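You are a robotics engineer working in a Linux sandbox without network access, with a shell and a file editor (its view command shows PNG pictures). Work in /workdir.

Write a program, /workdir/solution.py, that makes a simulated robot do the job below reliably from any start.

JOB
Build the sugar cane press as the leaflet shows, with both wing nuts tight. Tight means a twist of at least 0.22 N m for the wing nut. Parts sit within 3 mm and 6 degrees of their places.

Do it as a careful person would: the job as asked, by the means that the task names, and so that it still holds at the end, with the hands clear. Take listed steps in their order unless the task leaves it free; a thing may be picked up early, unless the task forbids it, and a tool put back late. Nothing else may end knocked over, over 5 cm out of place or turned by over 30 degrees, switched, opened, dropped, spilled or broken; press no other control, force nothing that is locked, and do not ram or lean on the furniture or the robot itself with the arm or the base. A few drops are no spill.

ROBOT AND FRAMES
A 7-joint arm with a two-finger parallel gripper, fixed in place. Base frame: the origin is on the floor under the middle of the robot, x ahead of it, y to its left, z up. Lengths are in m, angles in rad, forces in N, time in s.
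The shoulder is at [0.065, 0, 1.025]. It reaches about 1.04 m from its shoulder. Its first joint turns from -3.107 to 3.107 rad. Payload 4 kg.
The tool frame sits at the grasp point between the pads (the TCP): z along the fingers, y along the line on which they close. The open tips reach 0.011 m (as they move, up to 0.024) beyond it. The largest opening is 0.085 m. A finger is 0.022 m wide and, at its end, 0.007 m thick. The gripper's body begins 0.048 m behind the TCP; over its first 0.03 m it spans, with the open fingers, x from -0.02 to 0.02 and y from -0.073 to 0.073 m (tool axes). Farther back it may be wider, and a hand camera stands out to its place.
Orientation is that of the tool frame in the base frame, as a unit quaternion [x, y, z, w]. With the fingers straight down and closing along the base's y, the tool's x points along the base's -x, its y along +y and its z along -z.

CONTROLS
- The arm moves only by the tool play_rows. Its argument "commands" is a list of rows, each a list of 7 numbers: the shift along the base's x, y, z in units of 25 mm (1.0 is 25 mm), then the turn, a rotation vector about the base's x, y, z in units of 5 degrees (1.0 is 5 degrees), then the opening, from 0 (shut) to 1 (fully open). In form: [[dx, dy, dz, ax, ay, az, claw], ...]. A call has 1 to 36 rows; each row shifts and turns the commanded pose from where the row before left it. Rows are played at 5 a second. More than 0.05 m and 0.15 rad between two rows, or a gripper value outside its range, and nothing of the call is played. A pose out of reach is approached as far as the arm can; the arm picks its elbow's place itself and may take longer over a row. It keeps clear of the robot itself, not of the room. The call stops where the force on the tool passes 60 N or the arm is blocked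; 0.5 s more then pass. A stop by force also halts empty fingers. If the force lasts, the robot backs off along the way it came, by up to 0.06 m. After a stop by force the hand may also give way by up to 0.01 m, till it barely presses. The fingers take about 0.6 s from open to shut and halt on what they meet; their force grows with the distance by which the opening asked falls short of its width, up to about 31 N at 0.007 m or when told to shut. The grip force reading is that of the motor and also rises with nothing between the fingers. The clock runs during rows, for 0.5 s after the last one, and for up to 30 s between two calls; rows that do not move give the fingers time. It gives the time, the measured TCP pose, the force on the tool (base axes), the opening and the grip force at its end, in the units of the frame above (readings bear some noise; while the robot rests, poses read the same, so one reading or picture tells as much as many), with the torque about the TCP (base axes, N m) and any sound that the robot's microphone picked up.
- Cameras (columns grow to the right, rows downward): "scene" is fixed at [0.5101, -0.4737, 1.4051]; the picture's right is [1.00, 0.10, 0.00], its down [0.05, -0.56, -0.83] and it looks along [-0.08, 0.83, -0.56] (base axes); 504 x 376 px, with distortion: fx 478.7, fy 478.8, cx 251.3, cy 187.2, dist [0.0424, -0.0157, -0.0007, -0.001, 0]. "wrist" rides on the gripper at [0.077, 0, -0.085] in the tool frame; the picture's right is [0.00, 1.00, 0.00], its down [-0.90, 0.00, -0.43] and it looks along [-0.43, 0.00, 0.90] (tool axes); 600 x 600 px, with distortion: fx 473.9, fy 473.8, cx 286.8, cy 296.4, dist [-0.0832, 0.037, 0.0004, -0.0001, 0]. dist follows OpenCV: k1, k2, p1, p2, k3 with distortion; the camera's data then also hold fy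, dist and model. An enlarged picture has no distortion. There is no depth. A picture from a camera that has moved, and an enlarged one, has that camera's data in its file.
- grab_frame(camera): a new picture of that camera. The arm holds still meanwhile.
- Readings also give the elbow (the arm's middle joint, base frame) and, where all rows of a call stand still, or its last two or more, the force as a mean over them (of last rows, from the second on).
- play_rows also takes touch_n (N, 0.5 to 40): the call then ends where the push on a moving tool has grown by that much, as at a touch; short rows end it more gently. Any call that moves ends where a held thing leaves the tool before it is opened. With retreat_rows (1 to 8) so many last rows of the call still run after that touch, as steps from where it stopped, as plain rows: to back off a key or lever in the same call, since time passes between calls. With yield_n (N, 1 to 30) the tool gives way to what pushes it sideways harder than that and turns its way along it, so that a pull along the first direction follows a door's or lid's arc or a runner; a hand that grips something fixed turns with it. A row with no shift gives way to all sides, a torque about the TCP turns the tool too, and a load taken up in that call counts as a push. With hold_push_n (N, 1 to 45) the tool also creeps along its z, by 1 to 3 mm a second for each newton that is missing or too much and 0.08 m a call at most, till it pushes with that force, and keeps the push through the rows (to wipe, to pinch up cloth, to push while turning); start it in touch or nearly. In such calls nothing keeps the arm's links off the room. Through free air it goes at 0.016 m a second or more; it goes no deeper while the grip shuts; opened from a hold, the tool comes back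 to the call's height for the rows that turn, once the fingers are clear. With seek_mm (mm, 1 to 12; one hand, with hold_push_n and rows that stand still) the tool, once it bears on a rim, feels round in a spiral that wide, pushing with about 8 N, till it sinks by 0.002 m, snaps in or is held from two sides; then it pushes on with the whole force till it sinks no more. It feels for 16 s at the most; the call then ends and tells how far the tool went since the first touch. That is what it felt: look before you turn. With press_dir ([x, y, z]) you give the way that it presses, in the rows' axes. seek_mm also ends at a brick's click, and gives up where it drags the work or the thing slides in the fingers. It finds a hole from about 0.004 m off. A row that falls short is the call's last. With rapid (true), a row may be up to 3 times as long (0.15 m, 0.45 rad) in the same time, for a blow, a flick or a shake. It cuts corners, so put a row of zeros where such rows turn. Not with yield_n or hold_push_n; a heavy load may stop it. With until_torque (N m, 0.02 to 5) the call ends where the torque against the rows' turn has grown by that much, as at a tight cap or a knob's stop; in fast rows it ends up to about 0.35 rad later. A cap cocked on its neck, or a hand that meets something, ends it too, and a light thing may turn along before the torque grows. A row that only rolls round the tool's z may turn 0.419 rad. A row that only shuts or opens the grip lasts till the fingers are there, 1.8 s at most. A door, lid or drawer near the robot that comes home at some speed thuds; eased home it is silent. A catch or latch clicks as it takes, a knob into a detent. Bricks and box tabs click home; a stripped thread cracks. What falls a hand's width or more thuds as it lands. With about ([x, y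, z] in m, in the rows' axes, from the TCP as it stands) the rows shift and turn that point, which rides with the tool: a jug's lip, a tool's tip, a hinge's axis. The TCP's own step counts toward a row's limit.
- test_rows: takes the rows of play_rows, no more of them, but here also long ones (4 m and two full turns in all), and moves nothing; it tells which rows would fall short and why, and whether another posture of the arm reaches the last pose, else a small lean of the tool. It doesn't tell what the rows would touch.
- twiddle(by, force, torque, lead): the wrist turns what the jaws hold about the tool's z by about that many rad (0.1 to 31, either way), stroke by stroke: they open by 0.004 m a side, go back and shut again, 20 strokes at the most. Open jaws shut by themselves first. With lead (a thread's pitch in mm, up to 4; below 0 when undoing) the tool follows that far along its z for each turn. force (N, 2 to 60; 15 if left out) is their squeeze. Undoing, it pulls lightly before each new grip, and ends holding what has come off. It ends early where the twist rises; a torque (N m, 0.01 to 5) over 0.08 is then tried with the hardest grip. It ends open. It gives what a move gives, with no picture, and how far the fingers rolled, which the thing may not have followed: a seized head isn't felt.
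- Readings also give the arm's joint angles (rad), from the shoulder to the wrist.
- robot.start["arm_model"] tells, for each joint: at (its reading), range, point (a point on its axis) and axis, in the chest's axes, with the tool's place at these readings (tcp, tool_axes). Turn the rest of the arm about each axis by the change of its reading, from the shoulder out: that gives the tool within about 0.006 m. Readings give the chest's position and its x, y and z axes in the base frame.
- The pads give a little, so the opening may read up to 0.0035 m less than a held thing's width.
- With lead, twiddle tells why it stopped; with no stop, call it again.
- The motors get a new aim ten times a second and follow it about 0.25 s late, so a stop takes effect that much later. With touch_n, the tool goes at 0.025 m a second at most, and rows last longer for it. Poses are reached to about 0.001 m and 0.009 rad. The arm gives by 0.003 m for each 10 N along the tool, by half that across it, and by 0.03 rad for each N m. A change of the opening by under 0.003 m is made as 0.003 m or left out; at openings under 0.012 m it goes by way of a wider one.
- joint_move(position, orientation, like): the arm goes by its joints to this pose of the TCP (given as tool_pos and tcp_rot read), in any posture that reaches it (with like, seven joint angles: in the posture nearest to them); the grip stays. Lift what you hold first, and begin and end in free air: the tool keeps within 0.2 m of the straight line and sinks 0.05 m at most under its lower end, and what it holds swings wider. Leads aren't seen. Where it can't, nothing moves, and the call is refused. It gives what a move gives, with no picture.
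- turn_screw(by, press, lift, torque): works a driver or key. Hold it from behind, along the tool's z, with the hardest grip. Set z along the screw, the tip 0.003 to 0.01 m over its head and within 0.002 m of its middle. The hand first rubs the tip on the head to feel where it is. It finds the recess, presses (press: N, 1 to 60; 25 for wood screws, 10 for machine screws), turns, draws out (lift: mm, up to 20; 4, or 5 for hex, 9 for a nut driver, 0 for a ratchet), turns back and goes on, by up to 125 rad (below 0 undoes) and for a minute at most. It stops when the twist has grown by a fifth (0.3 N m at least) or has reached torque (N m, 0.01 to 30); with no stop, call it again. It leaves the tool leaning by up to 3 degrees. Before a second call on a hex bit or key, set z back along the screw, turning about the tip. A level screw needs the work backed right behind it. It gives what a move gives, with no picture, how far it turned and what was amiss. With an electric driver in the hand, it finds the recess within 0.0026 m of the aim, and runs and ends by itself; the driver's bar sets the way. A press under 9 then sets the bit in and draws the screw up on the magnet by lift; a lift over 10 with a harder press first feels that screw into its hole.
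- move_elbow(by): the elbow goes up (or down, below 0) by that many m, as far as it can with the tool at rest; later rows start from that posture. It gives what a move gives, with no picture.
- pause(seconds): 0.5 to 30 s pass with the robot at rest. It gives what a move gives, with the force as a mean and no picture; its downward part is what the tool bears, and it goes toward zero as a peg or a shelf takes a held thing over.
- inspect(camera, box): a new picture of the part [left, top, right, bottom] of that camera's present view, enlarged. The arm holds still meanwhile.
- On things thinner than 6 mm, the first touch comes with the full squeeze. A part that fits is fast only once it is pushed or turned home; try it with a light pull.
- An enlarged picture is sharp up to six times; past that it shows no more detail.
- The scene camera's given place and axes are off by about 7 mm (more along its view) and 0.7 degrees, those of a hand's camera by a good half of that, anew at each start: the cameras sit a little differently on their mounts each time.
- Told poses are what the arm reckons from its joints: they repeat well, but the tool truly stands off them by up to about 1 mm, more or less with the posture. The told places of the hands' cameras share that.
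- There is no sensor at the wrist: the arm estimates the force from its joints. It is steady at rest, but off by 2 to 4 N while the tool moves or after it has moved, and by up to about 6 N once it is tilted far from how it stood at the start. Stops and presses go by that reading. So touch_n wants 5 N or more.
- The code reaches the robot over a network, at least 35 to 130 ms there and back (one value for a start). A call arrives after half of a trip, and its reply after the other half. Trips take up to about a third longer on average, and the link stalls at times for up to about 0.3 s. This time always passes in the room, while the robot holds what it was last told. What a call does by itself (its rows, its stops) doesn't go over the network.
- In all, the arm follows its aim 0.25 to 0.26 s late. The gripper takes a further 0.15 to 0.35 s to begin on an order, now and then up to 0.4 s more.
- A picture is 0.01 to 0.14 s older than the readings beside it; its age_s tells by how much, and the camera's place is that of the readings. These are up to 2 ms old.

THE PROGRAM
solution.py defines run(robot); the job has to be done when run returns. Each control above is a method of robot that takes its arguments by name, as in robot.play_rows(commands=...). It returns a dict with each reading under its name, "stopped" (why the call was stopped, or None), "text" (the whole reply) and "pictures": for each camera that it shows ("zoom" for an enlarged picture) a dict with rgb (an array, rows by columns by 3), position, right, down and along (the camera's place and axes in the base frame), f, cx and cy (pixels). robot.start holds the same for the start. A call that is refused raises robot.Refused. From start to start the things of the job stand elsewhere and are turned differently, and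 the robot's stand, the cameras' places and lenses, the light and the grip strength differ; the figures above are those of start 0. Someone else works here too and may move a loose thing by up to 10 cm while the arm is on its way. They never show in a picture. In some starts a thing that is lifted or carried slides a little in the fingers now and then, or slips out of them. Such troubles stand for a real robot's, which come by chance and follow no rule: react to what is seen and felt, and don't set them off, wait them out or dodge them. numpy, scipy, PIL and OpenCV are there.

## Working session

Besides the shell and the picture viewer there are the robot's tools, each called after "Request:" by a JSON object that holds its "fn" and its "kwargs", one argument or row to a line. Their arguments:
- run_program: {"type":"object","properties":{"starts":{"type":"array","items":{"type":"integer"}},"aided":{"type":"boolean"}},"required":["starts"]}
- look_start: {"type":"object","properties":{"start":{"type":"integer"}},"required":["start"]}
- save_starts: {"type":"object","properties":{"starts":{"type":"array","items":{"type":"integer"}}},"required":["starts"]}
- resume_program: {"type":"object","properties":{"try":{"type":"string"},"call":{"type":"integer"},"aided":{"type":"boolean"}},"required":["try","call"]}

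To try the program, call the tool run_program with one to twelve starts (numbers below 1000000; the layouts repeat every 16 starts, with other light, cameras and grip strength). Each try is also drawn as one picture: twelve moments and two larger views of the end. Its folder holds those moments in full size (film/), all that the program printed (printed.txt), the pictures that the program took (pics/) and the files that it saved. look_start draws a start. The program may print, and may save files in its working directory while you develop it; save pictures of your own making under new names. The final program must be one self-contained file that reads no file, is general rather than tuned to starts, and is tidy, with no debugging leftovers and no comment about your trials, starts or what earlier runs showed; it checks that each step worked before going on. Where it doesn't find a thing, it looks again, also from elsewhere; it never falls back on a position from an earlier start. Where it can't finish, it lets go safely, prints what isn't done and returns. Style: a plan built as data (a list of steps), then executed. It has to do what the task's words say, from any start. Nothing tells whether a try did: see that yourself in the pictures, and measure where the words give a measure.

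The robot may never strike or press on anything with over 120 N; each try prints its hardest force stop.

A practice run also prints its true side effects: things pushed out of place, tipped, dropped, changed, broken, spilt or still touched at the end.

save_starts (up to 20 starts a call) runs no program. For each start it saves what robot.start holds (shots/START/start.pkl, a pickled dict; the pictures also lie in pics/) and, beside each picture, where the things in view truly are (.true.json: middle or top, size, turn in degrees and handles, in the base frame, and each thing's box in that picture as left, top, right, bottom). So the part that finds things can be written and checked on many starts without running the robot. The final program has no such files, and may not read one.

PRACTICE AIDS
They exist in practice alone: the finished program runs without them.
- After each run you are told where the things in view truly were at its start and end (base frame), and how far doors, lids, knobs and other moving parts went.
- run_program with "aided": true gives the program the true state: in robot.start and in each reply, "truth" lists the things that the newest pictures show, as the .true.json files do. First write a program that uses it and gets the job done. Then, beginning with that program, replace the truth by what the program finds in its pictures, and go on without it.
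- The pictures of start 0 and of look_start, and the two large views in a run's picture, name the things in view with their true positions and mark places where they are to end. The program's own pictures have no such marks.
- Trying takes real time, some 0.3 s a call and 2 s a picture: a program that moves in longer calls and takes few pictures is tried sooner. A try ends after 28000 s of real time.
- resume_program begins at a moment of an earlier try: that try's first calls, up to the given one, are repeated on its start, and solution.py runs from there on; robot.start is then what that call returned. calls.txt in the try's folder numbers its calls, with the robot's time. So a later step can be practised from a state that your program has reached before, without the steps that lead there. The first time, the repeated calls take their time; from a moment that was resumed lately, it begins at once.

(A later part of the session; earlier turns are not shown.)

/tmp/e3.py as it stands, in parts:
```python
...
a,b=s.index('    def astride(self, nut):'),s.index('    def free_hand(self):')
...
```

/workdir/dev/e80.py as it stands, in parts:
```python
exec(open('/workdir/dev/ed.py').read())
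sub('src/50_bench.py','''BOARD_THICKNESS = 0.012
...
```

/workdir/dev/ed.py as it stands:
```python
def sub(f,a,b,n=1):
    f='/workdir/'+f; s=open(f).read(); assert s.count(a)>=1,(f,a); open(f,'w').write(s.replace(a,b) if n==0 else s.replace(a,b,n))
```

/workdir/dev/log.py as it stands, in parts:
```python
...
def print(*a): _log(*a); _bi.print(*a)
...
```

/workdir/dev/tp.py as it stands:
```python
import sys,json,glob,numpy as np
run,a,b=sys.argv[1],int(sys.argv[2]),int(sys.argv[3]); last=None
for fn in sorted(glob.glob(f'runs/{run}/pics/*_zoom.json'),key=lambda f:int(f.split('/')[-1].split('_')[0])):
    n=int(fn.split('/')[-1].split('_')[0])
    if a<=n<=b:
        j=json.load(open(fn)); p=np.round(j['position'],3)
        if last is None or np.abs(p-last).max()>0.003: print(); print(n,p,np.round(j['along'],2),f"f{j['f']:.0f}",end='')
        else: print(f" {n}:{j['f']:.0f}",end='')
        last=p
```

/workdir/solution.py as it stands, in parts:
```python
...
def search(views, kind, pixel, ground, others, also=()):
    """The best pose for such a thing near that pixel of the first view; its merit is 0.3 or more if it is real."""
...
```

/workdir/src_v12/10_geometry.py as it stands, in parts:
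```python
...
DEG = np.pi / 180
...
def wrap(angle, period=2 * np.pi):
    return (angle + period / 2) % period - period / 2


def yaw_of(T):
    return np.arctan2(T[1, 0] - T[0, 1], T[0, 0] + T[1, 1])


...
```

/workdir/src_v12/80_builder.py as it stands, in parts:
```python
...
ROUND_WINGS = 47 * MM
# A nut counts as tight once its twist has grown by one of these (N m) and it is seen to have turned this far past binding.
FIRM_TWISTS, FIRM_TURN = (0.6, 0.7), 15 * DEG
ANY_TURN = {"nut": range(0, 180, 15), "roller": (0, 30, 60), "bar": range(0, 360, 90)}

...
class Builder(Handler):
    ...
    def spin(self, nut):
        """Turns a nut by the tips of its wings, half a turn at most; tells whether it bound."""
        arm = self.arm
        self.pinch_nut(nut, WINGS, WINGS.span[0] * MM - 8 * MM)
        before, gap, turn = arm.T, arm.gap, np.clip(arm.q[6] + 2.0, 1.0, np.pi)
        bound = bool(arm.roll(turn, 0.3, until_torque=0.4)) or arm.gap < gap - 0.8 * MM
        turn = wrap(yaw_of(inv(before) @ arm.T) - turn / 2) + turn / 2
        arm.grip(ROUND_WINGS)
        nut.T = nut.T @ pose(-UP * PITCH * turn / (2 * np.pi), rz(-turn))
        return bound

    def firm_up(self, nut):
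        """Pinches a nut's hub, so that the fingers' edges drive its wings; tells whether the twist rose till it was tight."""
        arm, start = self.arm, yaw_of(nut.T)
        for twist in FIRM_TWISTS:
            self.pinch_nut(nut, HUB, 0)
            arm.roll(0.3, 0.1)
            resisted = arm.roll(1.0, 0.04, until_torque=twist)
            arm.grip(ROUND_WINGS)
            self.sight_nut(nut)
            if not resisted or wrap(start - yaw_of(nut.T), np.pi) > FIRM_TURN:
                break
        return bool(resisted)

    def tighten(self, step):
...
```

```bash
cd /workdir; python3 - <<'EOF'
exec(open('/workdir/dev/ed.py').read())
sub('src/80_builder.py','''# A nut counts as tight once its twist has grown by one of these (N m) and it is seen to have turned this far past binding.
FIRM_TWISTS, FIRM_TURN = (0.6, 0.7), 15 * DEG
''','''FIRM_TWISTS = (0.6, 0.7)  # N m: a seated nut counts as tight once it has resisted each of these in turn
''')
sub('src/80_builder.py','''        arm, start = self.arm, yaw_of(nut.T)
        for twist in FIRM_TWISTS:''','''        arm = self.arm
        for twist in FIRM_TWISTS:''')
sub('src/80_builder.py','''            if not resisted or wrap(start - yaw_of(nut.T), np.pi) > FIRM_TURN:
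                break
        return bool(resisted)
''','''            if not resisted:
                return False
        return True
''')
EOF
python3 dev/build.py; cat src/10_geometry.py; python3 - <<'EOF'
import ast,re
s=open('/workdir/solution.py').read(); t=ast.parse(s)
names=set()
for n in ast.walk(t):
    if isinstance(n,(ast.FunctionDef,ast.ClassDef)): names.add(n.name)
    if isinstance(n,ast.Name) and isinstance(n.ctx,ast.Store): names.add(n.id)
    if isinstance(n,ast.alias): names.add((n.asname or n.name).split('.')[0])
print('used once:',[n for n in names if len(re.findall(r'\b'+re.escape(n)+r'\b',s))<2])
print([l for l in s.splitlines() if re.search(r'(?i)\b(start \d|trial|debug|earlier run|todo:|xxx)\b',l)])
print([l.strip() for l in s.splitlines() if 'print(' in l])
EOF
```

```text
2162 lines
# ---------------------------------------------------------------- geometry
MM = 0.001
DEG = np.pi / 180
EYE = np.eye(3)
UP = EYE[2]
DOWN = np.diag([-1.0, 1.0, -1.0])
inv = np.linalg.inv
norm = np.linalg.norm


def rot(vector):
    return cv2.Rodrigues(np.array(vector, float))[0]


def rx(angle):
    return rot([angle, 0, 0])


def ry(angle):
    return rot([0, angle, 0])


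def rz(angle):
    return rot([0, 0, angle])


def rotvec(R):
    return Rotation.from_matrix(R[:3, :3]).as_rotvec()


def pose(t=(0, 0, 0), R=EYE):
    T = np.eye(4)
    T[:3, :3], T[:3, 3] = R, t
    return T


def mean_pose(poses):
    poses = np.array(poses)
    return pose(poses[:, :3, 3].mean(0), Rotation.from_matrix(poses[:, :3, :3]).mean().as_matrix())


def apply(T, points):
    return np.asarray(points, float) @ T[:3, :3].T + T[:3, 3]


def apply_each(poses, points):
    return points @ poses[:, :3, :3].transpose(0, 2, 1) + poses[:, None, :3, 3]


def shifted(T, by):
    return pose(T[:3, 3] + by, T[:3, :3])


def turned(T, R, about):
    return pose(R @ (T[:3, 3] - about) + about, R @ T[:3, :3])


def unit(v):
    return v / np.maximum(norm(v, axis=-1, keepdims=True), 1e-12)


def wrap(angle, period=2 * np.pi):
    return (angle + period / 2) % period - period / 2


def yaw_of(T):
    return np.arctan2(T[1, 0] - T[0, 1], T[0, 0] + T[1, 1])


def tilt_of(T):
    return np.arccos(np.clip(T[2, 2], -1, 1))


def between(a, b):
    return np.arccos(np.clip(a @ b, -1, 1))


def swing(a, b, most=np.pi):
    """The shortest rotation that takes direction a to direction b, or toward it by that much at most."""
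    return rot(unit(np.cross(a, b)) * min(between(a, b), most))


def circle(r, x=0.0, y=0.0, n=40):
    a = np.arange(n) * 2 * np.pi / n
    return np.c_[x + r * np.cos(a), y + r * np.sin(a)]


def rect(w, h, x=0.0, y=0.0):
    return np.array([[-w, -h], [w, -h], [w, h], [-w, h]]) / 2 + [x, y]


def along_loop(loop, step):
    """Points about a step apart on a closed line, and the line's direction at each."""
    ends = np.roll(loop, -1, 0)
    counts = np.maximum(1, np.round(norm(ends - loop, axis=1) / step + 0.0137)).astype(int)
    side = np.repeat(np.arange(len(loop)), counts)
    share = np.concatenate([(np.arange(n) + 0.5) / n for n in counts])[:, None]
    return loop[side] + share * (ends - loop)[side], unit(ends - loop)[side]


class Solid:
    """A body made from a flat figure. Given in mm, kept in m."""

    def __init__(self, loops, low, high, frame):
        self.loops = [np.array(loop, float) * MM for loop in loops]
        self.low, self.high = np.array(low) * MM, np.array(high) * MM
        self.frame = pose(frame[:3, 3] * MM, frame[:3, :3])
        self.into = inv(self.frame)

    @cached_property
    def field(self):
        corner = self.loops[0].min(0)
        cell = max(np.ptp(self.loops[0], axis=0).max() / 400, 0.08 * MM)
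        corner = corner - 30 * cell
        size = ((self.loops[0].max(0) - corner) / cell).astype(int) + 30
        mask = np.zeros(size[::-1], np.uint8)
        cv2.fillPoly(mask, [np.round((p - corner) / cell * 16).astype(np.int32) for p in self.loops], 1, shift=4)
        signed = cv2.distanceTransform(1 - mask, cv2.DIST_L2, 5) - cv2.distanceTransform(mask, cv2.DIST_L2, 5)
        return corner, cell, size, (signed + mask * 1.5) * cell

    def flat_distance(self, u, v):
        corner, cell, size, signed = self.field
        u, v = (u - corner[0]) / cell + 0.5, (v - corner[1]) / cell + 0.5
        i, j = np.clip(u, 0, size[0] - 1), np.clip(v, 0, size[1] - 1)
        inner = signed[j.astype(int), i.astype(int)]
        return np.maximum(inner, 0.7 * inner) + cell * np.hypot(u - i, v - j)

    def hides(self, points, eye):
        """Which of the points are out of sight of the eye because of this body."""
        p = apply(self.into, points)
        ray = unit(apply(self.into, eye) - p)
        ray[np.abs(ray) < 1e-9] = 1e-9
        a, b = (self.low - p) / ray, (self.high - p) / ray
        enter, leave = np.maximum(np.minimum(a, b).max(1), 0.4 * MM), np.maximum(a, b).min(1)
        hidden = leave > enter
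        if hidden.any():
            t = enter[hidden, None] + (leave - enter)[hidden, None] * np.linspace(0.1, 0.99, 14) ** 1.7
            hidden[hidden] = self.distance(p[hidden, None] + t[..., None] * ray[hidden, None]).min(1) < -0.1 * MM
        return hidden


class Slab(Solid):
    """An outline with holes, drawn out along z."""

    def __init__(self, outline, z0, z1, holes=(), frame=pose()):
        outline = np.array(outline, float)
        super().__init__([outline, *holes], [*outline.min(0), z0], [*outline.max(0), z1], frame)

    def distance(self, p):
        side = self.flat_distance(p[..., 0], p[..., 1])
        end = np.maximum(self.low[2] - p[..., 2], p[..., 2] - self.high[2])
        return np.where((side > 0) & (end > 0), np.hypot(side, end), np.maximum(side, end))

    def edges(self, step):
        z0, z1 = self.low[2], self.high[2]
        n = max(1, round((z1 - z0) / step + 0.0137))
        for loop in self.loops:
            p, t = along_loop(loop, step)
            for z in (z0, z1):
                yield np.c_[p, np.full(len(p), z)], np.c_[t, np.zeros(len(p))]
            if len(loop) < 16:
                z = z0 + (np.arange(n) + 0.5) / n * (z1 - z0)
                yield np.c_[np.repeat(loop, n, 0), np.tile(z, len(loop))], np.tile(UP, (n * len(loop), 1))

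    def limbs(self, eye, step):
        return []


class Lathe(Solid):
    """A profile of (radius, z) points, spun about z."""

    def __init__(self, profile, frame=pose()):
        self.profile = np.array(profile, float)
        r, z = self.profile.T
        figure = np.c_[np.where(r == 0, -3, r), z]
        super().__init__([figure], [-r.max(), -r.max(), z.min()], [r.max(), r.max(), z.max()], frame)
        self.profile *= MM

    def distance(self, p):
        return self.flat_distance(np.hypot(p[..., 0], p[..., 1]), p[..., 2])

    def edges(self, step):
        for r, z in self.profile[self.profile[:, 0] > 0]:
            c = circle(1, n=max(16, round(2 * np.pi * r / step)))
            yield np.c_[c * r, np.full(len(c), z)], np.c_[-c[:, 1], c[:, 0], np.zeros(len(c))]

    def limbs(self, eye, step):
        """The outlines of the round sides, which shift with the eye."""
        for (r0, z0), (r1, z1) in zip(self.profile, self.profile[1:]):
            if r0 == r1 and z1 > z0 and norm(eye[:2]) > 1.5 * r0:
                n = max(2, round((z1 - z0) / step + 0.0137))
                z = z0 + (np.arange(n) + 0.5) / n * (z1 - z0)
                for side in (1, -1):
                    a = np.arctan2(eye[1], eye[0]) + side * np.arccos(r0 / norm(eye[:2]))
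                    yield np.c_[np.full(n, r0 * np.cos(a)), np.full(n, r0 * np.sin(a)), z], np.tile(UP, (n, 1))


def box(x0, x1, y0, y1, z0, z1):
    return Slab(rect(x1 - x0, y1 - y0, (x0 + x1) / 2, (y0 + y1) / 2), z0, z1)


class Shape:
    """Solids that make up one rigid part."""

    def __init__(self, solids, step, folds=1):
        self.solids, self.step, self.folds = solids, step * MM, folds
        self.points, self.tangents = self.gather(lambda s: s.edges(self.step))
        self.low, self.high = self.points.min(0), self.points.max(0)
        self.middle = (self.low + self.high) / 2
        self.radius = norm(self.points - self.middle, axis=1).max()

    def gather(self, lines_of):
        lines = [(apply(s.frame, p), t @ s.frame[:3, :3].T) for s in self.solids for p, t in lines_of(s)]
        return [np.concatenate([np.zeros((0, 3))] + [line[k] for line in lines]) for k in (0, 1)]

    def lines(self, eye):
        p, t = self.gather(lambda s: s.limbs(apply(s.into, eye), self.step))
        return np.r_[self.points, p], np.r_[self.tangents, t]

    def distance(self, points):
        return np.min([s.distance(apply(s.into, points)) for s in self.solids], 0)

    def hides(self, points, eye):
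        hidden = np.zeros(len(points), bool)
        for s in self.solids:
            hidden[~hidden] = s.hides(points[~hidden], eye)
        return hidden


class Thing:
    """A shape at a place."""

    def __init__(self, kind, T, shape=None):
        self.kind, self.T, self.shape = kind, T, shape or SHAPES[kind]
        self.score, self.merit = 0.0, 1.0

    @property
    def middle(self):
        return apply(self.T, self.shape.middle)

    @property
    def points(self):
        return apply(self.T, self.shape.points)

    def distance(self, points):
        return self.shape.distance(apply(inv(self.T), points))

    def hides(self, points, eye):
        into = inv(self.T)
        return self.shape.hides(apply(into, points), apply(into, eye))


used once: ['run']
[]
['print(f"To {step.name}: {mishap}.")', 'print(f"To stand back: {mishap}.")', 'print("Not done: " + "; ".join(step.name for step in builder.todo) + "." if builder.todo else "The press is built.")']
```

```bash
cd /workdir; rm -rf src_v13; cp -r src src_v13; md5sum solution.py
```

```text
a1b301e251638a50aa81238834556b8c  solution.py
```

Request:
{"fn": "run_program", "kwargs": {
  "starts": [144,145,146,147,148,149,150,151,152,153,154,155]
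}}

```text
start 144: the program ran to its end; ended at 1244 s after 1026 calls; force stops 0; side effects: none; picture: runs/082_start144/film.png
truly, at the start (base frame, m): red press base middle [0.524, 0.402, 0.817], turned 48.0 degrees; brass bush middle [0.332, 0.282, 0.762], turned 78.0 degrees; brass bush middle [0.189, 0.421, 0.762], turned -93.0 degrees; fluted roller middle [0.42, 0.485, 0.816], turned -53.0 degrees; iron gear middle [0.622, 0.109, 0.758], turned -36.0 degrees; brass bush middle [0.133, 0.46, 0.753], turned -37.0 degrees; brass bush middle [0.348, 0.458, 0.762], turned 68.0 degrees; fluted roller middle [0.144, 0.701, 0.816], turned 113.0 degrees; iron gear middle [0.479, 0.148, 0.758], turned -176.0 degrees; brass bush middle [0.344, 0.689, 0.762], turned -135.0 degrees; brass bush middle [0.325, 0.638, 0.762], turned -142.0 degrees; fluted roller middle [0.254, 0.696, 0.816], turned -87.0 degrees; iron gear middle [0.557, 0.222, 0.758], turned 59.0 degrees; red top plate middle [0.718, 0.293, 0.766], turned -45.0 degrees; turning bar middle [0.364, 0.322, 0.787], turned -45.0 degrees; wing nut middle [0.535, 0.097, 0.76], turned 89.0 degrees
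truly, at the end (base frame, m): red press base middle [0.523, 0.402, 0.817], turned 48.0 degrees; fluted roller middle [0.504, 0.419, 0.84], turned -42.0 degrees; iron gear middle [0.508, 0.375, 0.882], turned 61.0 degrees; fluted roller middle [0.548, 0.421, 0.84], turned 60.0 degrees; iron gear middle [0.549, 0.421, 0.882], turned 149.0 degrees; fluted roller middle [0.508, 0.375, 0.84], turned -119.0 degrees; iron gear middle [0.504, 0.418, 0.882], turned 140.0 degrees; red top plate middle [0.516, 0.409, 0.862], turned 48.0 degrees; turning bar middle [0.504, 0.418, 0.923], turned 49.0 degrees; wing nut middle [0.577, 0.477, 0.879], turned -167.0 degrees; wing nut middle [0.455, 0.34, 0.879], turned -163.0 degrees; green work board middle [0.445, 0.403, 0.756], turned -45.0 degrees; bar rest middle [0.367, 0.324, 0.762], turned -45.0 degrees
To fit the upper back bush: the bush is not where it was seen.
To fit the left gear: the gear is not in the fingers.
The press is built.

start 145: the program ran to its end; ended at 1266 s after 965 calls; force stops 0; side effects: none; picture: runs/082_start145/film.png
truly, at the start (base frame, m): red press base middle [0.435, 0.463, 0.817], turned -45.0 degrees; brass bush middle [0.38, 0.638, 0.762], turned 31.0 degrees; brass bush middle [0.025, 0.569, 0.753], turned 81.0 degrees; fluted roller middle [0.168, 0.486, 0.816], turned 37.0 degrees; iron gear middle [0.484, 0.261, 0.758], turned -67.0 degrees; brass bush middle [0.054, 0.666, 0.762], turned -4.0 degrees; brass bush middle [0.185, 0.665, 0.762], turned 50.0 degrees; fluted roller middle [0.301, 0.458, 0.773], turned -132.0 degrees; iron gear middle [0.559, 0.529, 0.758], turned -22.0 degrees; brass bush middle [0.26, 0.776, 0.762], turned -76.0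 degrees; brass bush middle [0.262, 0.673, 0.762], turned 160.0 degrees; fluted roller middle [0.203, 0.732, 0.816], turned 173.0 degrees; iron gear middle [0.657, 0.244, 0.758], turned 56.0 degrees; red top plate middle [0.682, 0.329, 0.766], turned -45.0 degrees; turning bar middle [0.329, 0.357, 0.787], turned -45.0 degrees; wing nut middle [0.605, 0.081, 0.76], turned -92.0 degrees
truly, at the end (base frame, m): red press base middle [0.435, 0.464, 0.817], turned -45.0 degrees; fluted roller middle [0.453, 0.482, 0.84], turned 46.0 degrees; iron gear middle [0.409, 0.481, 0.882], turned -124.0 degrees; fluted roller middle [0.454, 0.437, 0.84], turned -123.0 degrees; iron gear middle [0.453, 0.482, 0.882], turned -44.0 degrees; fluted roller middle [0.409, 0.482, 0.84], turned 147.0 degrees; iron gear middle [0.455, 0.437, 0.882], turned 147.0 degrees; red top plate middle [0.442, 0.47, 0.862], turned -45.0 degrees; turning bar middle [0.453, 0.482, 0.923], turned -45.0 degrees; wing nut middle [0.507, 0.406, 0.879], turned 100.0 degrees; wing nut middle [0.377, 0.536, 0.879], turned 93.0 degrees; green work board middle [0.41, 0.439, 0.756], turned -45.0 degrees; bar rest middle [0.332, 0.36, 0.762], turned -45.0 degrees; cane press leaflet middle [0.438, 0.858, 0.873], turned -48.0 degrees
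The press is built.

start 146: the program ran to its end; ended at 1285 s after 1211 calls; force stops 0; side effects: none; picture: runs/082_start146/film.png
truly, at the start (base frame, m): red press base middle [0.445, 0.387, 0.817], turned -46.0 degrees; brass bush middle [0.085, 0.506, 0.762], turned -18.0 degrees; brass bush middle [0.072, 0.562, 0.762], turned 129.0 degrees; fluted roller middle [0.159, 0.545, 0.816], turned 13.0 degrees; iron gear middle [0.34, 0.195, 0.757], turned 35.0 degrees; brass bush middle [0.133, 0.647, 0.762], turned 134.0 degrees; brass bush middle [0.428, 0.559, 0.762], turned 63.0 degrees; fluted roller middle [0.109, 0.427, 0.804], turned 97.0 degrees; iron gear middle [0.501, 0.06, 0.758], turned -151.0 degrees; brass bush middle [0.393, 0.615, 0.762], turned 96.0 degrees; brass bush middle [0.23, 0.697, 0.762], turned -92.0 degrees; fluted roller middle [0.336, 0.655, 0.816], turned 25.0 degrees; iron gear middle [0.597, 0.013, 0.758], turned -32.0 degrees; red top plate middle [0.691, 0.248, 0.766], turned -46.0 degrees; turning bar middle [0.338, 0.282, 0.787], turned -46.0 degrees; wing nut middle [0.506, 0.201, 0.76], turned 131.0 degrees
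truly, at the end (base frame, m): red press base middle [0.445, 0.387, 0.817], turned -46.0 degrees; fluted roller middle [0.463, 0.361, 0.84], turned -34.0 degrees; iron gear middle [0.463, 0.361, 0.882], turned 56.0 degrees; fluted roller middle [0.42, 0.406, 0.84], turned 55.0 degrees; iron gear middle [0.464, 0.406, 0.882], turned -136.0 degrees; iron gear middle [0.42, 0.406, 0.882], turned -35.0 degrees; red top plate middle [0.452, 0.395, 0.862], turned -46.0 degrees; turning bar middle [0.464, 0.406, 0.923], turned -46.0 degrees; wing nut middle [0.388, 0.46, 0.879], turned -86.0 degrees; wing nut middle [0.516, 0.328, 0.879], turned 95.0 degrees; green work board middle [0.42, 0.362, 0.756], turned -46.0 degrees; bar rest middle [0.34, 0.285, 0.762], turned -46.0 degrees; cane press leaflet middle [0.492, 0.782, 0.873], turned -44.0 degrees
To fit the upper left bush: the bush is not in the fingers.
The press is built.

start 147: the program ran to its end; ended at 1463 s after 1127 calls; force stops 0; side effects: none; picture: runs/082_start147/film.png
truly, at the start (base frame, m): red press base middle [0.4, 0.357, 0.817], turned -45.0 degrees; brass bush middle [-0.002, 0.525, 0.762], turned -54.0 degrees; brass bush middle [0.077, 0.588, 0.762], turned -28.0 degrees; fluted roller middle [0.171, 0.569, 0.816], turned -12.0 degrees; iron gear middle [0.664, 0.025, 0.758], turned -129.0 degrees; brass bush middle [0.104, 0.644, 0.762], turned 134.0 degrees; brass bush middle [0.103, 0.534, 0.762], turned 117.0 degrees; fluted roller middle [0.422, 0.515, 0.816], turned 125.0 degrees; iron gear middle [0.416, 0.072, 0.758], turned 167.0 degrees; brass bush middle [0.25, 0.559, 0.762], turned -49.0 degrees; brass bush middle [0.201, 0.655, 0.762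], turned -148.0 degrees; fluted roller middle [0.327, 0.556, 0.816], turned -155.0 degrees; iron gear middle [0.538, 0.054, 0.758], turned 68.0 degrees; red top plate middle [0.647, 0.223, 0.766], turned -45.0 degrees; turning bar middle [0.293, 0.251, 0.787], turned -45.0 degrees; wing nut middle [0.567, 0.374, 0.76], turned 37.0 degrees
truly, at the end (base frame, m): red press base middle [0.4, 0.357, 0.817], turned -45.0 degrees; brass bush middle [-0.002, 0.525, 0.762], turned -54.0 degrees; fluted roller middle [0.418, 0.332, 0.84], turned -34.0 degrees; iron gear middle [0.418, 0.332, 0.882], turned -34.0 degrees; fluted roller middle [0.374, 0.374, 0.84], turned 145.0 degrees; iron gear middle [0.418, 0.375, 0.882], turned -134.0 degrees; fluted roller middle [0.5, 0.512, 0.763], turned 147.0 degrees; iron gear middle [0.374, 0.374, 0.882], turned 57.0 degrees; red top plate middle [0.407, 0.364, 0.862], turned 135.0 degrees; turning bar middle [0.418, 0.375, 0.923], turned -45.0 degrees; wing nut middle [0.472, 0.299, 0.879], turned -83.0 degrees; wing nut middle [0.342, 0.429, 0.879], turned 93.0 degrees; green work board middle [0.375, 0.332, 0.756], turned -45.0 degrees; bar rest middle [0.296, 0.254, 0.762], turned -45.0 degrees
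To fit the top plate: the plate is not in the fingers.
To fit the top plate: there is no way to take the plate.
To fit the top plate: the plate is not where it was seen.
To fit the upper back bush: the bush is not where it was seen.
To fit the right gear: the gear is not in the fingers.
The press is built.

start 148: the program ran to its end; ended at 1394 s after 1194 calls; force stops 0; side effects: none; picture: runs/082_start148/film.png
truly, at the start (base frame, m): red press base middle [0.367, 0.46, 0.817], turned -52.0 degrees; brass bush middle [0.146, 0.378, 0.753], turned 148.0 degrees; brass bush middle [0.189, 0.792, 0.762], turned -38.0 degrees; fluted roller middle [0.024, 0.575, 0.816], turned -100.0 degrees; iron gear middle [0.579, 0.209, 0.758], turned -86.0 degrees; brass bush middle [0.194, 0.554, 0.762], turned -40.0 degrees; brass bush middle [0.008, 0.707, 0.75], turned 19.0 degrees; fluted roller middle [0.417, 0.594, 0.816], turned 138.0 degrees; iron gear middle [0.513, 0.052, 0.758], turned -121.0 degrees; brass bush middle [0.229, 0.661, 0.762], turned -113.0 degrees; brass bush middle [0.242, 0.752, 0.762], turned -32.0 degrees; fluted roller middle [0.304, 0.649, 0.816], turned 135.0 degrees; iron gear middle [0.659, 0.105, 0.758], turned -119.0 degrees; red top plate middle [0.646, 0.282, 0.766], turned -46.0 degrees; turning bar middle [0.293, 0.32, 0.787], turned -46.0 degrees; wing nut middle [0.457, 0.142, 0.76], turned 4.0 degrees
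truly, at the end (base frame, m): red press base middle [0.366, 0.46, 0.817], turned -52.0 degrees; fluted roller middle [0.343, 0.481, 0.84], turned -132.0 degrees; iron gear middle [0.387, 0.475, 0.882], turned -53.0 degrees; iron gear middle [0.344, 0.481, 0.882], turned -131.0 degrees; fluted roller middle [0.381, 0.431, 0.84], turned 138.0 degrees; iron gear middle [0.382, 0.431, 0.882], turned -41.0 degrees; red top plate middle [0.375, 0.465, 0.862], turned -52.0 degrees; turning bar middle [0.387, 0.475, 0.923], turned -51.0 degrees; wing nut middle [0.318, 0.538, 0.879], turned 93.0 degrees; wing nut middle [0.431, 0.393, 0.879], turned 93.0 degrees; green work board middle [0.376, 0.399, 0.756], turned -46.0 degrees; bar rest middle [0.296, 0.322, 0.762], turned -46.0 degrees; cane press leaflet middle [0.464, 0.822, 0.873], turned -52.0 degrees
To fit the lower back bush: the bush is not in the fingers.
To fit the left roller: the roller is not in the fingers.
To put on the left wing nut: the nut is not in the fingers.
The press is built.

start 149: the program ran to its end; ended at 1322 s after 1012 calls; force stops 0; side effects: none; picture: runs/082_start149/film.png
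truly, at the start (base frame, m): red press base middle [0.585, 0.12, 0.817], turned -90.0 degrees; brass bush middle [0.494, 0.573, 0.753], turned -171.0 degrees; brass bush middle [0.594, 0.598, 0.75], turned -16.0 degrees; fluted roller middle [0.426, 0.464, 0.816], turned 54.0 degrees; iron gear middle [0.373, 0.036, 0.755], turned 17.0 degrees; brass bush middle [0.689, 0.528, 0.762], turned -116.0 degrees; brass bush middle [0.594, 0.462, 0.762], turned 71.0 degrees; fluted roller middle [0.54, 0.43, 0.773], turned 1.0 degrees; iron gear middle [0.427, -0.046, 0.758], turned -97.0 degrees; brass bush middle [0.709, 0.464, 0.762], turned -64.0 degrees; brass bush middle [0.669, 0.298, 0.762], turned 124.0 degrees; fluted roller middle [0.655, 0.376, 0.816], turned -109.0 degrees; red top plate middle [0.665, -0.15, 0.766], turned -90.0 degrees; turning bar middle [0.435, 0.12, 0.787], turned -90.0 degrees; wing nut middle [0.437, -0.249, 0.76], turned -80.0 degrees; wing nut middle [0.536, -0.042, 0.76], turned -74.0 degrees
truly, at the end (base frame, m): red press base middle [0.585, 0.12, 0.817], turned -90.0 degrees; fluted roller middle [0.581, 0.151, 0.84], turned 12.0 degrees; iron gear middle [0.58, 0.088, 0.882], turned 11.0 degrees; fluted roller middle [0.579, 0.088, 0.84], turned 12.0 degrees; iron gear middle [0.611, 0.12, 0.882], turned -90.0 degrees; iron gear middle [0.581, 0.152, 0.882], turned 101.0 degrees; red top plate middle [0.596, 0.119, 0.862], turned -90.0 degrees; turning bar middle [0.612, 0.12, 0.923], turned -90.0 degrees; wing nut middle [0.595, 0.028, 0.879], turned -125.0 degrees; wing nut middle [0.595, 0.212, 0.879], turned -129.0 degrees; green work board middle [0.55, 0.12, 0.756], turned -90.0 degrees; bar rest middle [0.439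, 0.12, 0.762], turned -90.0 degrees; cane press leaflet middle [0.876, 0.383, 0.873], turned -92.0 degrees
To fit the right gear: the gear is not where it was seen.
The press is built.

start 150: the program ran to its end; ended at 1172 s after 955 calls; force stops 0; side effects: none; picture: runs/082_start150/film.png
truly, at the start (base frame, m): red press base middle [0.486, -0.034, 0.817], turned -89.0 degrees; brass bush middle [0.285, 0.183, 0.762], turned -143.0 degrees; brass bush middle [0.294, 0.237, 0.762], turned 82.0 degrees; fluted roller middle [0.485, 0.255, 0.816], turned 171.0 degrees; iron gear middle [0.377, -0.225, 0.758], turned -142.0 degrees; brass bush middle [0.398, 0.346, 0.762], turned 57.0 degrees; brass bush middle [0.488, 0.353, 0.762], turned -4.0 degrees; fluted roller middle [0.567, 0.389, 0.816], turned -23.0 degrees; iron gear middle [0.277, -0.257, 0.756], turned -135.0 degrees; brass bush middle [0.542, 0.3, 0.762], turned 156.0 degrees; brass bush middle [0.613, 0.246, 0.762], turned -46.0 degrees; fluted roller middle [0.562, 0.151, 0.816], turned 128.0 degrees; iron gear middle [0.43, -0.406, 0.758], turned -104.0 degrees; red top plate middle [0.568, -0.303, 0.766], turned -89.0 degrees; turning bar middle [0.336, -0.036, 0.787], turned -89.0 degrees; wing nut middle [0.597, -0.045, 0.76], turned -144.0 degrees
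truly, at the end (base frame, m): red press base middle [0.485, -0.034, 0.817], turned -89.0 degrees; fluted roller middle [0.479, -0.003, 0.84], turned 102.0 degrees; iron gear middle [0.51, -0.035, 0.882], turned -91.0 degrees; fluted roller middle [0.479, -0.065, 0.84], turned -78.0 degrees; iron gear middle [0.479, -0.066, 0.882], turned 102.0 degrees; iron gear middle [0.479, -0.002, 0.882], turned -78.0 degrees; red top plate middle [0.495, -0.034, 0.862], turned -89.0 degrees; turning bar middle [0.51, -0.035, 0.923], turned -89.0 degrees; wing nut middle [0.494, 0.058, 0.879], turned 50.0 degrees; wing nut middle [0.496, -0.126, 0.879], turned 52.0 degrees; green work board middle [0.45, -0.034, 0.756], turned -89.0 degrees; bar rest middle [0.339, -0.036, 0.762], turned -89.0 degrees; cane press leaflet middle [0.774, 0.219, 0.873], turned -94.0 degrees
To fit the lower back bush: the bush is not where it was seen.
The press is built.

start 151: the program ran to its end; ended at 1330 s after 982 calls; force stops 0; side effects: none; picture: runs/082_start151/film.png
truly, at the start (base frame, m): red press base middle [0.535, 0.12, 0.817], turned -90.0 degrees; brass bush middle [0.553, 0.524, 0.762], turned 120.0 degrees; brass bush middle [0.364, 0.459, 0.762], turned -37.0 degrees; fluted roller middle [0.412, 0.376, 0.816], turned 139.0 degrees; iron gear middle [0.655, 0.165, 0.758], turned 167.0 degrees; brass bush middle [0.495, 0.456, 0.762], turned -122.0 degrees; brass bush middle [0.32, 0.387, 0.753], turned -105.0 degrees; fluted roller middle [0.458, 0.26, 0.773], turned -55.0 degrees; iron gear middle [0.503, -0.277, 0.758], turned -156.0 degrees; brass bush middle [0.617, 0.332, 0.762], turned -50.0 degrees; brass bush middle [0.641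, 0.397, 0.762], turned 64.0 degrees; fluted roller middle [0.65, 0.474, 0.816], turned 30.0 degrees; iron gear middle [0.418, -0.221, 0.758], turned 119.0 degrees; red top plate middle [0.615, -0.15, 0.766], turned -90.0 degrees; turning bar middle [0.385, 0.12, 0.787], turned -90.0 degrees; wing nut middle [0.322, 0.089, 0.75], turned 23.0 degrees
truly, at the end (base frame, m): red press base middle [0.535, 0.12, 0.817], turned -90.0 degrees; iron gear middle [0.561, 0.119, 0.882], turned -179.0 degrees; fluted roller middle [0.529, 0.089, 0.84], turned 11.0 degrees; iron gear middle [0.529, 0.088, 0.882], turned 101.0 degrees; fluted roller middle [0.529, 0.151, 0.84], turned 13.0 degrees; iron gear middle [0.53, 0.151, 0.882], turned 101.0 degrees; red top plate middle [0.545, 0.119, 0.862], turned -90.0 degrees; turning bar middle [0.561, 0.119, 0.923], turned -90.0 degrees; wing nut middle [0.545, 0.212, 0.879], turned 55.0 degrees; wing nut middle [0.545, 0.028, 0.879], turned -127.0 degrees; green work board middle [0.5, 0.12, 0.756], turned -90.0 degrees; bar rest middle [0.387, 0.12, 0.762], turned -91.0 degrees; cane press leaflet middle [0.827, 0.388, 0.873], turned -87.0 degrees
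To fit the right gear: the gear is not in the fingers.
To fit the turning bar: the bar is not in the fingers.
The press is built.

start 152: the program ran to its end; ended at 1549 s after 1230 calls; force stops 0; side effects: none; picture: runs/082_start152/film.png
truly, at the start (base frame, m): red press base middle [0.539, 0.082, 0.817], turned -81.0 degrees; brass bush middle [0.343, 0.544, 0.75], turned -105.0 degrees; brass bush middle [0.285, 0.438, 0.762], turned -24.0 degrees; fluted roller middle [0.271, 0.299, 0.804], turned 0.0 degrees; iron gear middle [0.376, -0.306, 0.758], turned 136.0 degrees; brass bush middle [0.397, 0.475, 0.762], turned -139.0 degrees; brass bush middle [0.463, 0.476, 0.762], turned 17.0 degrees; fluted roller middle [0.493, 0.357, 0.816], turned -77.0 degrees; iron gear middle [0.441, -0.095, 0.758], turned -9.0 degrees; brass bush middle [0.582, 0.265, 0.762], turned -38.0 degrees; brass bush middle [0.537, 0.424, 0.762], turned 0.0 degrees; fluted roller middle [0.581, 0.337, 0.816], turned 138.0 degrees; iron gear middle [0.314, -0.208, 0.758], turned -90.0 degrees; red top plate middle [0.565, -0.2, 0.766], turned -90.0 degrees; turning bar middle [0.335, 0.07, 0.787], turned -90.0 degrees; wing nut middle [0.294, -0.127, 0.76], turned -106.0 degrees
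truly, at the end (base frame, m): red press base middle [0.54, 0.082, 0.817], turned -81.0 degrees; fluted roller middle [0.54, 0.05, 0.84], turned -69.0 degrees; iron gear middle [0.54, 0.05, 0.882], turned -159.0 degrees; fluted roller middle [0.53, 0.112, 0.84], turned -69.0 degrees; iron gear middle [0.566, 0.087, 0.882], turned 10.0 degrees; iron gear middle [0.531, 0.112, 0.882], turned -69.0 degrees; red top plate middle [0.55, 0.083, 0.862], turned -81.0 degrees; turning bar middle [0.566, 0.087, 0.923], turned -81.0 degrees; wing nut middle [0.564, -0.007, 0.879], turned -116.0 degrees; wing nut middle [0.534, 0.175, 0.879], turned 67.0 degrees; green work board middle [0.45, 0.07, 0.756], turned -90.0 degrees; bar rest middle [0.339, 0.07, 0.762], turned -90.0 degrees; cane press leaflet middle [0.813, 0.299, 0.873], turned -82.0 degrees
To fit the top plate: the plate is not in the fingers.
To fit the upper right bush: the bush is not in the fingers.
To fit the upper right bush: the bush is not in the fingers.
To fit the upper right bush: the bush is not in the fingers.
To fit the back gear: the gear is not in the fingers.
The press is built.

start 153: the program ran to its end; ended at 1375 s after 1017 calls; force stops 0; side effects: none; picture: runs/082_start153/film.png
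truly, at the start (base frame, m): red press base middle [0.329, 0.428, 0.817], turned -45.0 degrees; brass bush middle [-0.073, 0.547, 0.762], turned 110.0 degrees; brass bush middle [-0.033, 0.65, 0.762], turned 92.0 degrees; fluted roller middle [0.215, 0.5, 0.8], turned -143.0 degrees; iron gear middle [0.484, 0.142, 0.758], turned 138.0 degrees; brass bush middle [0.137, 0.781, 0.762], turned -108.0 degrees; brass bush middle [0.014, 0.747, 0.753], turned -76.0 degrees; fluted roller middle [0.034, 0.443, 0.816], turned -164.0 degrees; iron gear middle [0.468, 0.293, 0.758], turned 43.0 degrees; brass bush middle [0.203, 0.711, 0.762], turned -101.0 degrees; brass bush middle [0.096, 0.696, 0.762], turned -45.0 degrees; fluted roller middle [0.257, 0.686, 0.773], turned -35.0 degrees; iron gear middle [0.616, 0.118, 0.758], turned 48.0 degrees; red top plate middle [0.576, 0.293, 0.766], turned -45.0 degrees; turning bar middle [0.223, 0.322, 0.787], turned -45.0 degrees; wing nut middle [0.508, 0.048, 0.76], turned -37.0 degrees
truly, at the end (base frame, m): red press base middle [0.329, 0.428, 0.817], turned -45.0 degrees; fluted roller middle [0.304, 0.446, 0.84], turned 53.0 degrees; iron gear middle [0.349, 0.403, 0.882], turned -124.0 degrees; iron gear middle [0.347, 0.447, 0.882], turned 47.0 degrees; fluted roller middle [0.348, 0.403, 0.84], turned -34.0 degrees; iron gear middle [0.304, 0.446, 0.882], turned 56.0 degrees; red top plate middle [0.337, 0.436, 0.862], turned -45.0 degrees; turning bar middle [0.348, 0.447, 0.923], turned -44.0 degrees; wing nut middle [0.271, 0.501, 0.879], turned 101.0 degrees; wing nut middle [0.401, 0.37, 0.879], turned -81.0 degrees; green work board middle [0.304, 0.403, 0.756], turned -45.0 degrees; bar rest middle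 [0.226, 0.325, 0.762], turned -45.0 degrees; cane press leaflet middle [0.362, 0.822, 0.873], turned -48.0 degrees
To fit the lower right bush: the bush is not where it was seen.
The press is built.

start 154: the program ran to its end; ended at 1405 s after 1155 calls; force stops 0; side effects: none; picture: runs/082_start154/film.png
truly, at the start (base frame, m): red press base middle [0.585, 0.12, 0.817], turned -90.0 degrees; brass bush middle [0.382, 0.501, 0.762], turned -80.0 degrees; brass bush middle [0.662, 0.567, 0.753], turned 51.0 degrees; fluted roller middle [0.415, 0.439, 0.816], turned 60.0 degrees; iron gear middle [0.538, -0.079, 0.758], turned 48.0 degrees; brass bush middle [0.548, 0.482, 0.762], turned 101.0 degrees; brass bush middle [0.504, 0.546, 0.762], turned 173.0 degrees; fluted roller middle [0.433, 0.366, 0.816], turned -52.0 degrees; iron gear middle [0.376, -0.043, 0.757], turned 77.0 degrees; brass bush middle [0.627, 0.453, 0.762], turned -177.0 degrees; brass bush middle [0.664, 0.382, 0.762], turned -16.0 degrees; fluted roller middle [0.694, 0.487, 0.816], turned -117.0 degrees; iron gear middle [0.563, -0.317, 0.755], turned -43.0 degrees; red top plate middle [0.665, -0.15, 0.766], turned -90.0 degrees; turning bar middle [0.435, 0.12, 0.787], turned -90.0 degrees; wing nut middle [0.563, -0.161, 0.76], turned -152.0 degrees
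truly, at the end (base frame, m): red press base middle [0.584, 0.12, 0.817], turned -90.0 degrees; fluted roller middle [0.579, 0.151, 0.84], turned 10.0 degrees; iron gear middle [0.611, 0.119, 0.882], turned 0.0 degrees; iron gear middle [0.579, 0.151, 0.882], turned 101.0 degrees; fluted roller middle [0.58, 0.088, 0.84], turned -168.0 degrees; iron gear middle [0.58, 0.087, 0.882], turned 102.0 degrees; red top plate middle [0.595, 0.119, 0.862], turned -90.0 degrees; turning bar middle [0.611, 0.12, 0.923], turned -90.0 degrees; wing nut middle [0.594, 0.212, 0.879], turned 48.0 degrees; wing nut middle [0.594, 0.028, 0.879], turned -130.0 degrees; green work board middle [0.55, 0.12, 0.756], turned -90.0 degrees; bar rest middle [0.438, 0.12, 0.762], turned -90.0 degrees; cane press leaflet middle [0.874, 0.363, 0.873], turned -81.0 degrees
To fit the lower left bush: the bush is not in the fingers.
To fit the upper right bush: the bush is not in the fingers.
To put on the right wing nut: the nut is not in the fingers.
The press is built.

start 155: the program ran to its end; ended at 1301 s after 1015 calls; force stops 0; side effects: none; picture: runs/082_start155/film.png
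truly, at the start (base frame, m): red press base middle [0.4, 0.361, 0.817], turned -44.0 degrees; brass bush middle [0.149, 0.696, 0.762], turned -171.0 degrees; brass bush middle [0.191, 0.534, 0.762], turned 78.0 degrees; fluted roller middle [0.068, 0.413, 0.816], turned -107.0 degrees; iron gear middle [0.606, 0.14, 0.758], turned -158.0 degrees; brass bush middle [0.136, 0.439, 0.762], turned 120.0 degrees; brass bush middle [0.143, 0.625, 0.762], turned 118.0 degrees; fluted roller middle [-0.111, 0.592, 0.761], turned 46.0 degrees; iron gear middle [0.51, 0.113, 0.758], turned -24.0 degrees; brass bush middle [0.29, 0.586, 0.762], turned 51.0 degrees; brass bush middle [0.23, 0.684, 0.762], turned 77.0 degrees; fluted roller middle [0.382, 0.55, 0.773], turned -71.0 degrees; iron gear middle [0.681, 0.02, 0.754], turned 72.0 degrees; red top plate middle [0.649, 0.23, 0.766], turned -44.0 degrees; turning bar middle [0.295, 0.254, 0.787], turned -44.0 degrees; wing nut middle [0.56, -0.017, 0.76], turned 96.0 degrees
truly, at the end (base frame, m): red press base middle [0.4, 0.361, 0.817], turned -44.0 degrees; iron gear middle [0.375, 0.378, 0.882], turned 147.0 degrees; fluted roller middle [0.419, 0.335, 0.84], turned -32.0 degrees; iron gear middle [0.419, 0.38, 0.882], turned 47.0 degrees; fluted roller middle [0.374, 0.378, 0.84], turned 58.0 degrees; iron gear middle [0.42, 0.335, 0.882], turned -123.0 degrees; red top plate middle [0.408, 0.368, 0.862], turned -44.0 degrees; turning bar middle [0.419, 0.379, 0.923], turned -44.0 degrees; wing nut middle [0.473, 0.304, 0.879], turned -79.0 degrees; wing nut middle [0.341, 0.433, 0.879], turned 105.0 degrees; green work board middle [0.376, 0.336, 0.756], turned -44.0 degrees; bar rest middle [0.298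, 0.257, 0.762], turned -44.0 degrees; cane press leaflet middle [0.464, 0.736, 0.873], turned -51.0 degrees
The press is built.
```

View /workdir/runs/082_start147/film.png

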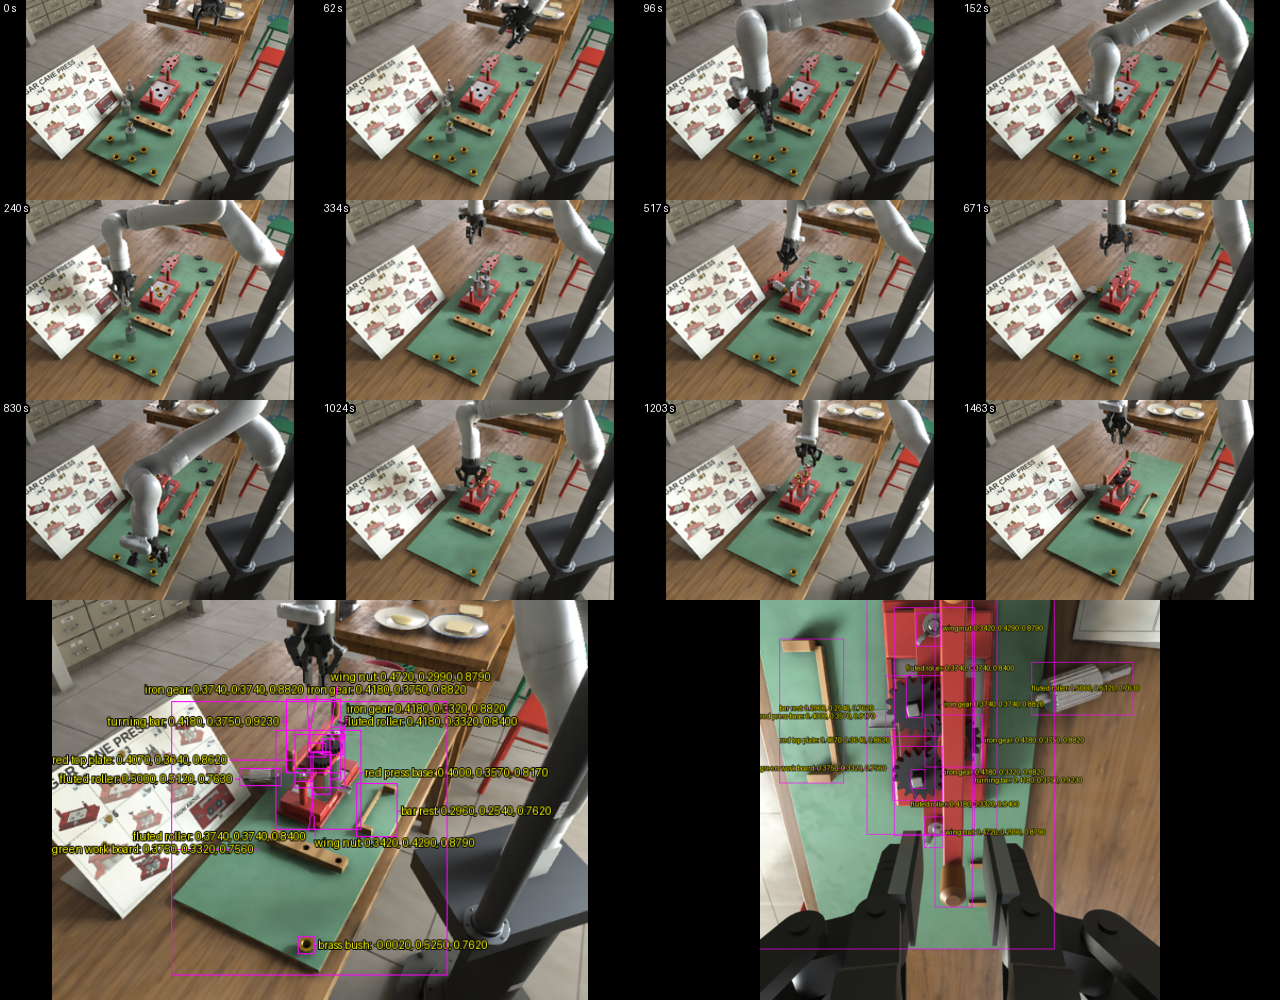

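```bash
cd /workdir; python3 dev/tp.py 082_start147 330 720 | cut -c1-170; echo; sed -n 330,345p runs/082_start147/calls.txt
```

```text
331 [0.192 0.644 1.008] [-0.11 -0.42 -0.9 ] f578
335 [0.461 0.395 1.155] [-0.23 -0.36 -0.9 ] f577 336:944
338 [0.462 0.395 1.07 ] [-0.24 -0.36 -0.9 ] f576 339:719
345 [0.462 0.394 1.047] [-0.24 -0.35 -0.91] f738
347 [0.739 0.311 1.043] [-0.29 -0.29 -0.91] f452 348:2643 349:2665
352 [0.688 0.368 1.04 ] [-0.29 -0.29 -0.91] f588
354 [0.774 0.25  1.046] [-0.29 -0.29 -0.91] f578
358 [0.702 0.168 0.9  ] [-0.3   0.31 -0.9 ] f452 364:452
372 [0.496 0.275 1.14 ] [-0.29  0.29 -0.91] f452 373:629
375 [0.378 0.302 1.104] [ 0.14  0.14 -0.98] f452 376:2777
379 [0.077 0.543 1.212] [ 0.14  0.14 -0.98] f452
381 [0.332 0.288 1.212] [ 0.14  0.14 -0.98] f452 383:561 384:2792
386 [0.587 0.034 1.213] [ 0.14  0.14 -0.98] f452 387:2700 388:2685
392 [0.519 0.513 1.11 ] [-0.29 -0.29 -0.91] f452 393:474 394:2689 395:2689 396:1221 397:2696 398:2737 399:2719
403 [ 0.576 -0.028  0.968] [-0.41 -0.   -0.91] f452
405 [0.576 0.046 0.968] [-0.41 -0.   -0.91] f1922
407 [ 0.575 -0.104  0.968] [-0.41 -0.   -0.91] f1919
410 [0.562 0.468 1.124] [-0.29 -0.29 -0.91] f452 411:2687 412:2719
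414 [0.5   0.509 1.132] [-0.29 -0.29 -0.91] f591
416 [0.625 0.427 1.116] [-0.29 -0.29 -0.91] f590
422 [0.407 0.49  1.142] [-0.   -0.41 -0.91] f452 423:631
426 [0.522 0.33  1.105] [ 0.16  0.11 -0.98] f452
430 [0.076 0.542 1.212] [ 0.14  0.14 -0.98] f452
432 [0.331 0.289 1.212] [ 0.14  0.14 -0.98] f452 433:2782
436 [0.587 0.033 1.212] [ 0.14  0.14 -0.98] f452
439 [0.472 0.506 1.126] [ 0.01 -0.41 -0.91] f452 440:2696 441:2696 442:1210 443:2674 444:2674 445:1360 446:2694 447:2746 448:2656 449:2719 450:2739
452 [0.398 0.516 1.12 ] [ 0.01 -0.41 -0.91] f591
454 [0.546 0.495 1.13 ] [ 0.01 -0.41 -0.91] f591
456 [0.568 0.47  0.976] [ 0.   -0.41 -0.91] f452 457:2501 458:2077 459:760 460:2378
462 [0.542 0.475 0.975] [ 0.   -0.41 -0.91] f1964
464 [0.642 0.459 0.981] [-0.   -0.41 -0.91] f1923
467 [0.628 0.428 0.9  ] [-0.43 -0.34 -0.84] f1510 473:1228
477 [ 0.542 -0.115  0.852] [ 0.24  0.83 -0.51] f1224
488 [0.474 0.254 1.125] [-0.    0.41 -0.91] f452 489:2833
491 [0.541 0.286 1.139] [-0.    0.41 -0.91] f589
493 [0.407 0.223 1.111] [-0.    0.41 -0.91] f593
495 [0.558 0.297 0.945] [-0.55  0.55 -0.64] f452
505 [0.602 0.324 1.122] [-0.29  0.3  -0.91] f452 506:476 507:2831 508:2809 509:1031 510:2669 511:2689 512:2801
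517 [0.496 0.276 1.14 ] [-0.29  0.29 -0.91] f452 518:627
520 [0.487 0.324 1.104] [ 0.15  0.11 -0.98] f452 521:2761 522:2744 523:2744
526 [0.076 0.543 1.212] [ 0.14  0.14 -0.98] f452
529 [0.332 0.287 1.213] [ 0.14  0.14 -0.98] f452 530:1182 531:2780 532:1275
534 [0.586 0.034 1.212] [ 0.14  0.14 -0.98] f452
538 [0.625 0.513 0.974] [-0.41  0.   -0.91] f452 539:1951 540:532 541:1732 542:615 543:1678 544:2155
546 [0.555 0.527 1.064] [-0.29 -0.29 -0.91] f452 547:2836 548:2214 549:798 550:2634 551:2634 552:1090 553:2658 554:2419 555:2654 556:2623
558 [0.505 0.584 1.06 ] [-0.29 -0.29 -0.91] f888
560 [0.605 0.47  1.066] [-0.29 -0.29 -0.91] f890
562 [0.541 0.586 1.052] [-0.   -0.41 -0.91] f452 563:2782 564:2207 565:795 566:2691 567:2652
570 [0.474 0.617 1.038] [-0.   -0.41 -0.91] f587
572 [0.605 0.55  1.066] [-0.   -0.41 -0.91] f587
575 [0.509 0.53  0.94 ] [ 0.2  -0.39 -0.9 ] f452 581:452
585 [0.604 0.12  0.894] [-0.63  0.48 -0.61] f452
596 [0.501 0.308 1.037] [-0.   -0.41 -0.91] f452 597:2682 598:2367 599:2726 600:2563 601:943 602:2689 603:2730 604:2674
606 [0.427 0.319 1.032] [-0.   -0.41 -0.91] f588
608 [0.576 0.298 1.042] [-0.   -0.42 -0.91] f592
611 [0.572 0.202 0.891] [-0.4  -0.15 -0.9 ] f452 617:452
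621 [0.461 0.31  1.067] [-0.29  0.29 -0.91] f452 622:731
629 [0.461 0.31  1.008] [-0.3   0.3  -0.91] f452
631 [0.173 0.588 0.974] [-0.41 -0.   -0.91] f452
633 [0.174 0.663 0.974] [-0.41 -0.   -0.91] f2141
635 [0.172 0.513 0.974] [-0.41  0.   -0.91] f2126
637 [0.153 0.607 0.908] [-0.42 -0.11 -0.9 ] f1755
644 [0.514 0.374 1.081] [-0.41  0.   -0.91] f452 645:2519
650 [0.076 0.518 1.104] [ 0.    0.19 -0.98] f452 651:2836 652:2809
654 [0.076 0.542 1.212] [ 0.14  0.14 -0.98] f452 655:2623 656:2641
658 [0.331 0.288 1.212] [ 0.14  0.14 -0.98] f452 659:2765 660:2777 661:2749 662:1270
664 [0.585 0.033 1.212] [ 0.14  0.14 -0.98] f452
667 [0.591 0.079 0.978] [ 0.   -0.41 -0.91] f452
669 [0.517 0.09  0.973] [ 0.   -0.41 -0.91] f1916
671 [0.666 0.068 0.984] [ 0.   -0.41 -0.91] f1918
675 [0.388 0.398 0.982] [ 0.29  0.28 -0.92] f452 677:2186
679 [0.358 0.466 0.993] [ 0.29  0.28 -0.92] f2125
682 [0.402 0.584 1.011] [ 0.29 -0.29 -0.91] f452 683:2623 684:2604 685:976
687 [0.339 0.544 1.004] [ 0.29 -0.29 -0.91] f846
689 [0.423 0.598 1.013] [ 0.29 -0.3  -0.91] f857
691 [0.383 0.528 0.996] [ 0.29 -0.29 -0.91] f452 692:2413 693:903 694:2641 695:2634
697 [0.32  0.489 0.989] [ 0.29 -0.29 -0.91] f2138
699 [0.446 0.567 1.004] [ 0.29 -0.29 -0.91] f2134
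702 [0.533 0.521 0.892] [-0.58 -0.44 -0.68] f1570 708:1277
712 [0.199 0.571 0.911] [ 0.09 -0.02 -1.  ] f1284
719 [0.155 0.63  0.979] [ 0.29 -0.29 -0.91] f452 720:2091

330 355.4 s play_rows
331 357.1 s play_rows
332 358.2 s play_rows
333 359.2 s play_rows
334 361.1 s play_rows
335 361.2 s inspect
336 361.4 s inspect
337 364.0 s play_rows
338 364.1 s inspect
339 364.8 s inspect
340 368.9 s play_rows
341 370.0 s play_rows
342 370.2 s inspect
343 373.0 s joint_move
344 373.1 s inspect
345 373.4 s inspect
```

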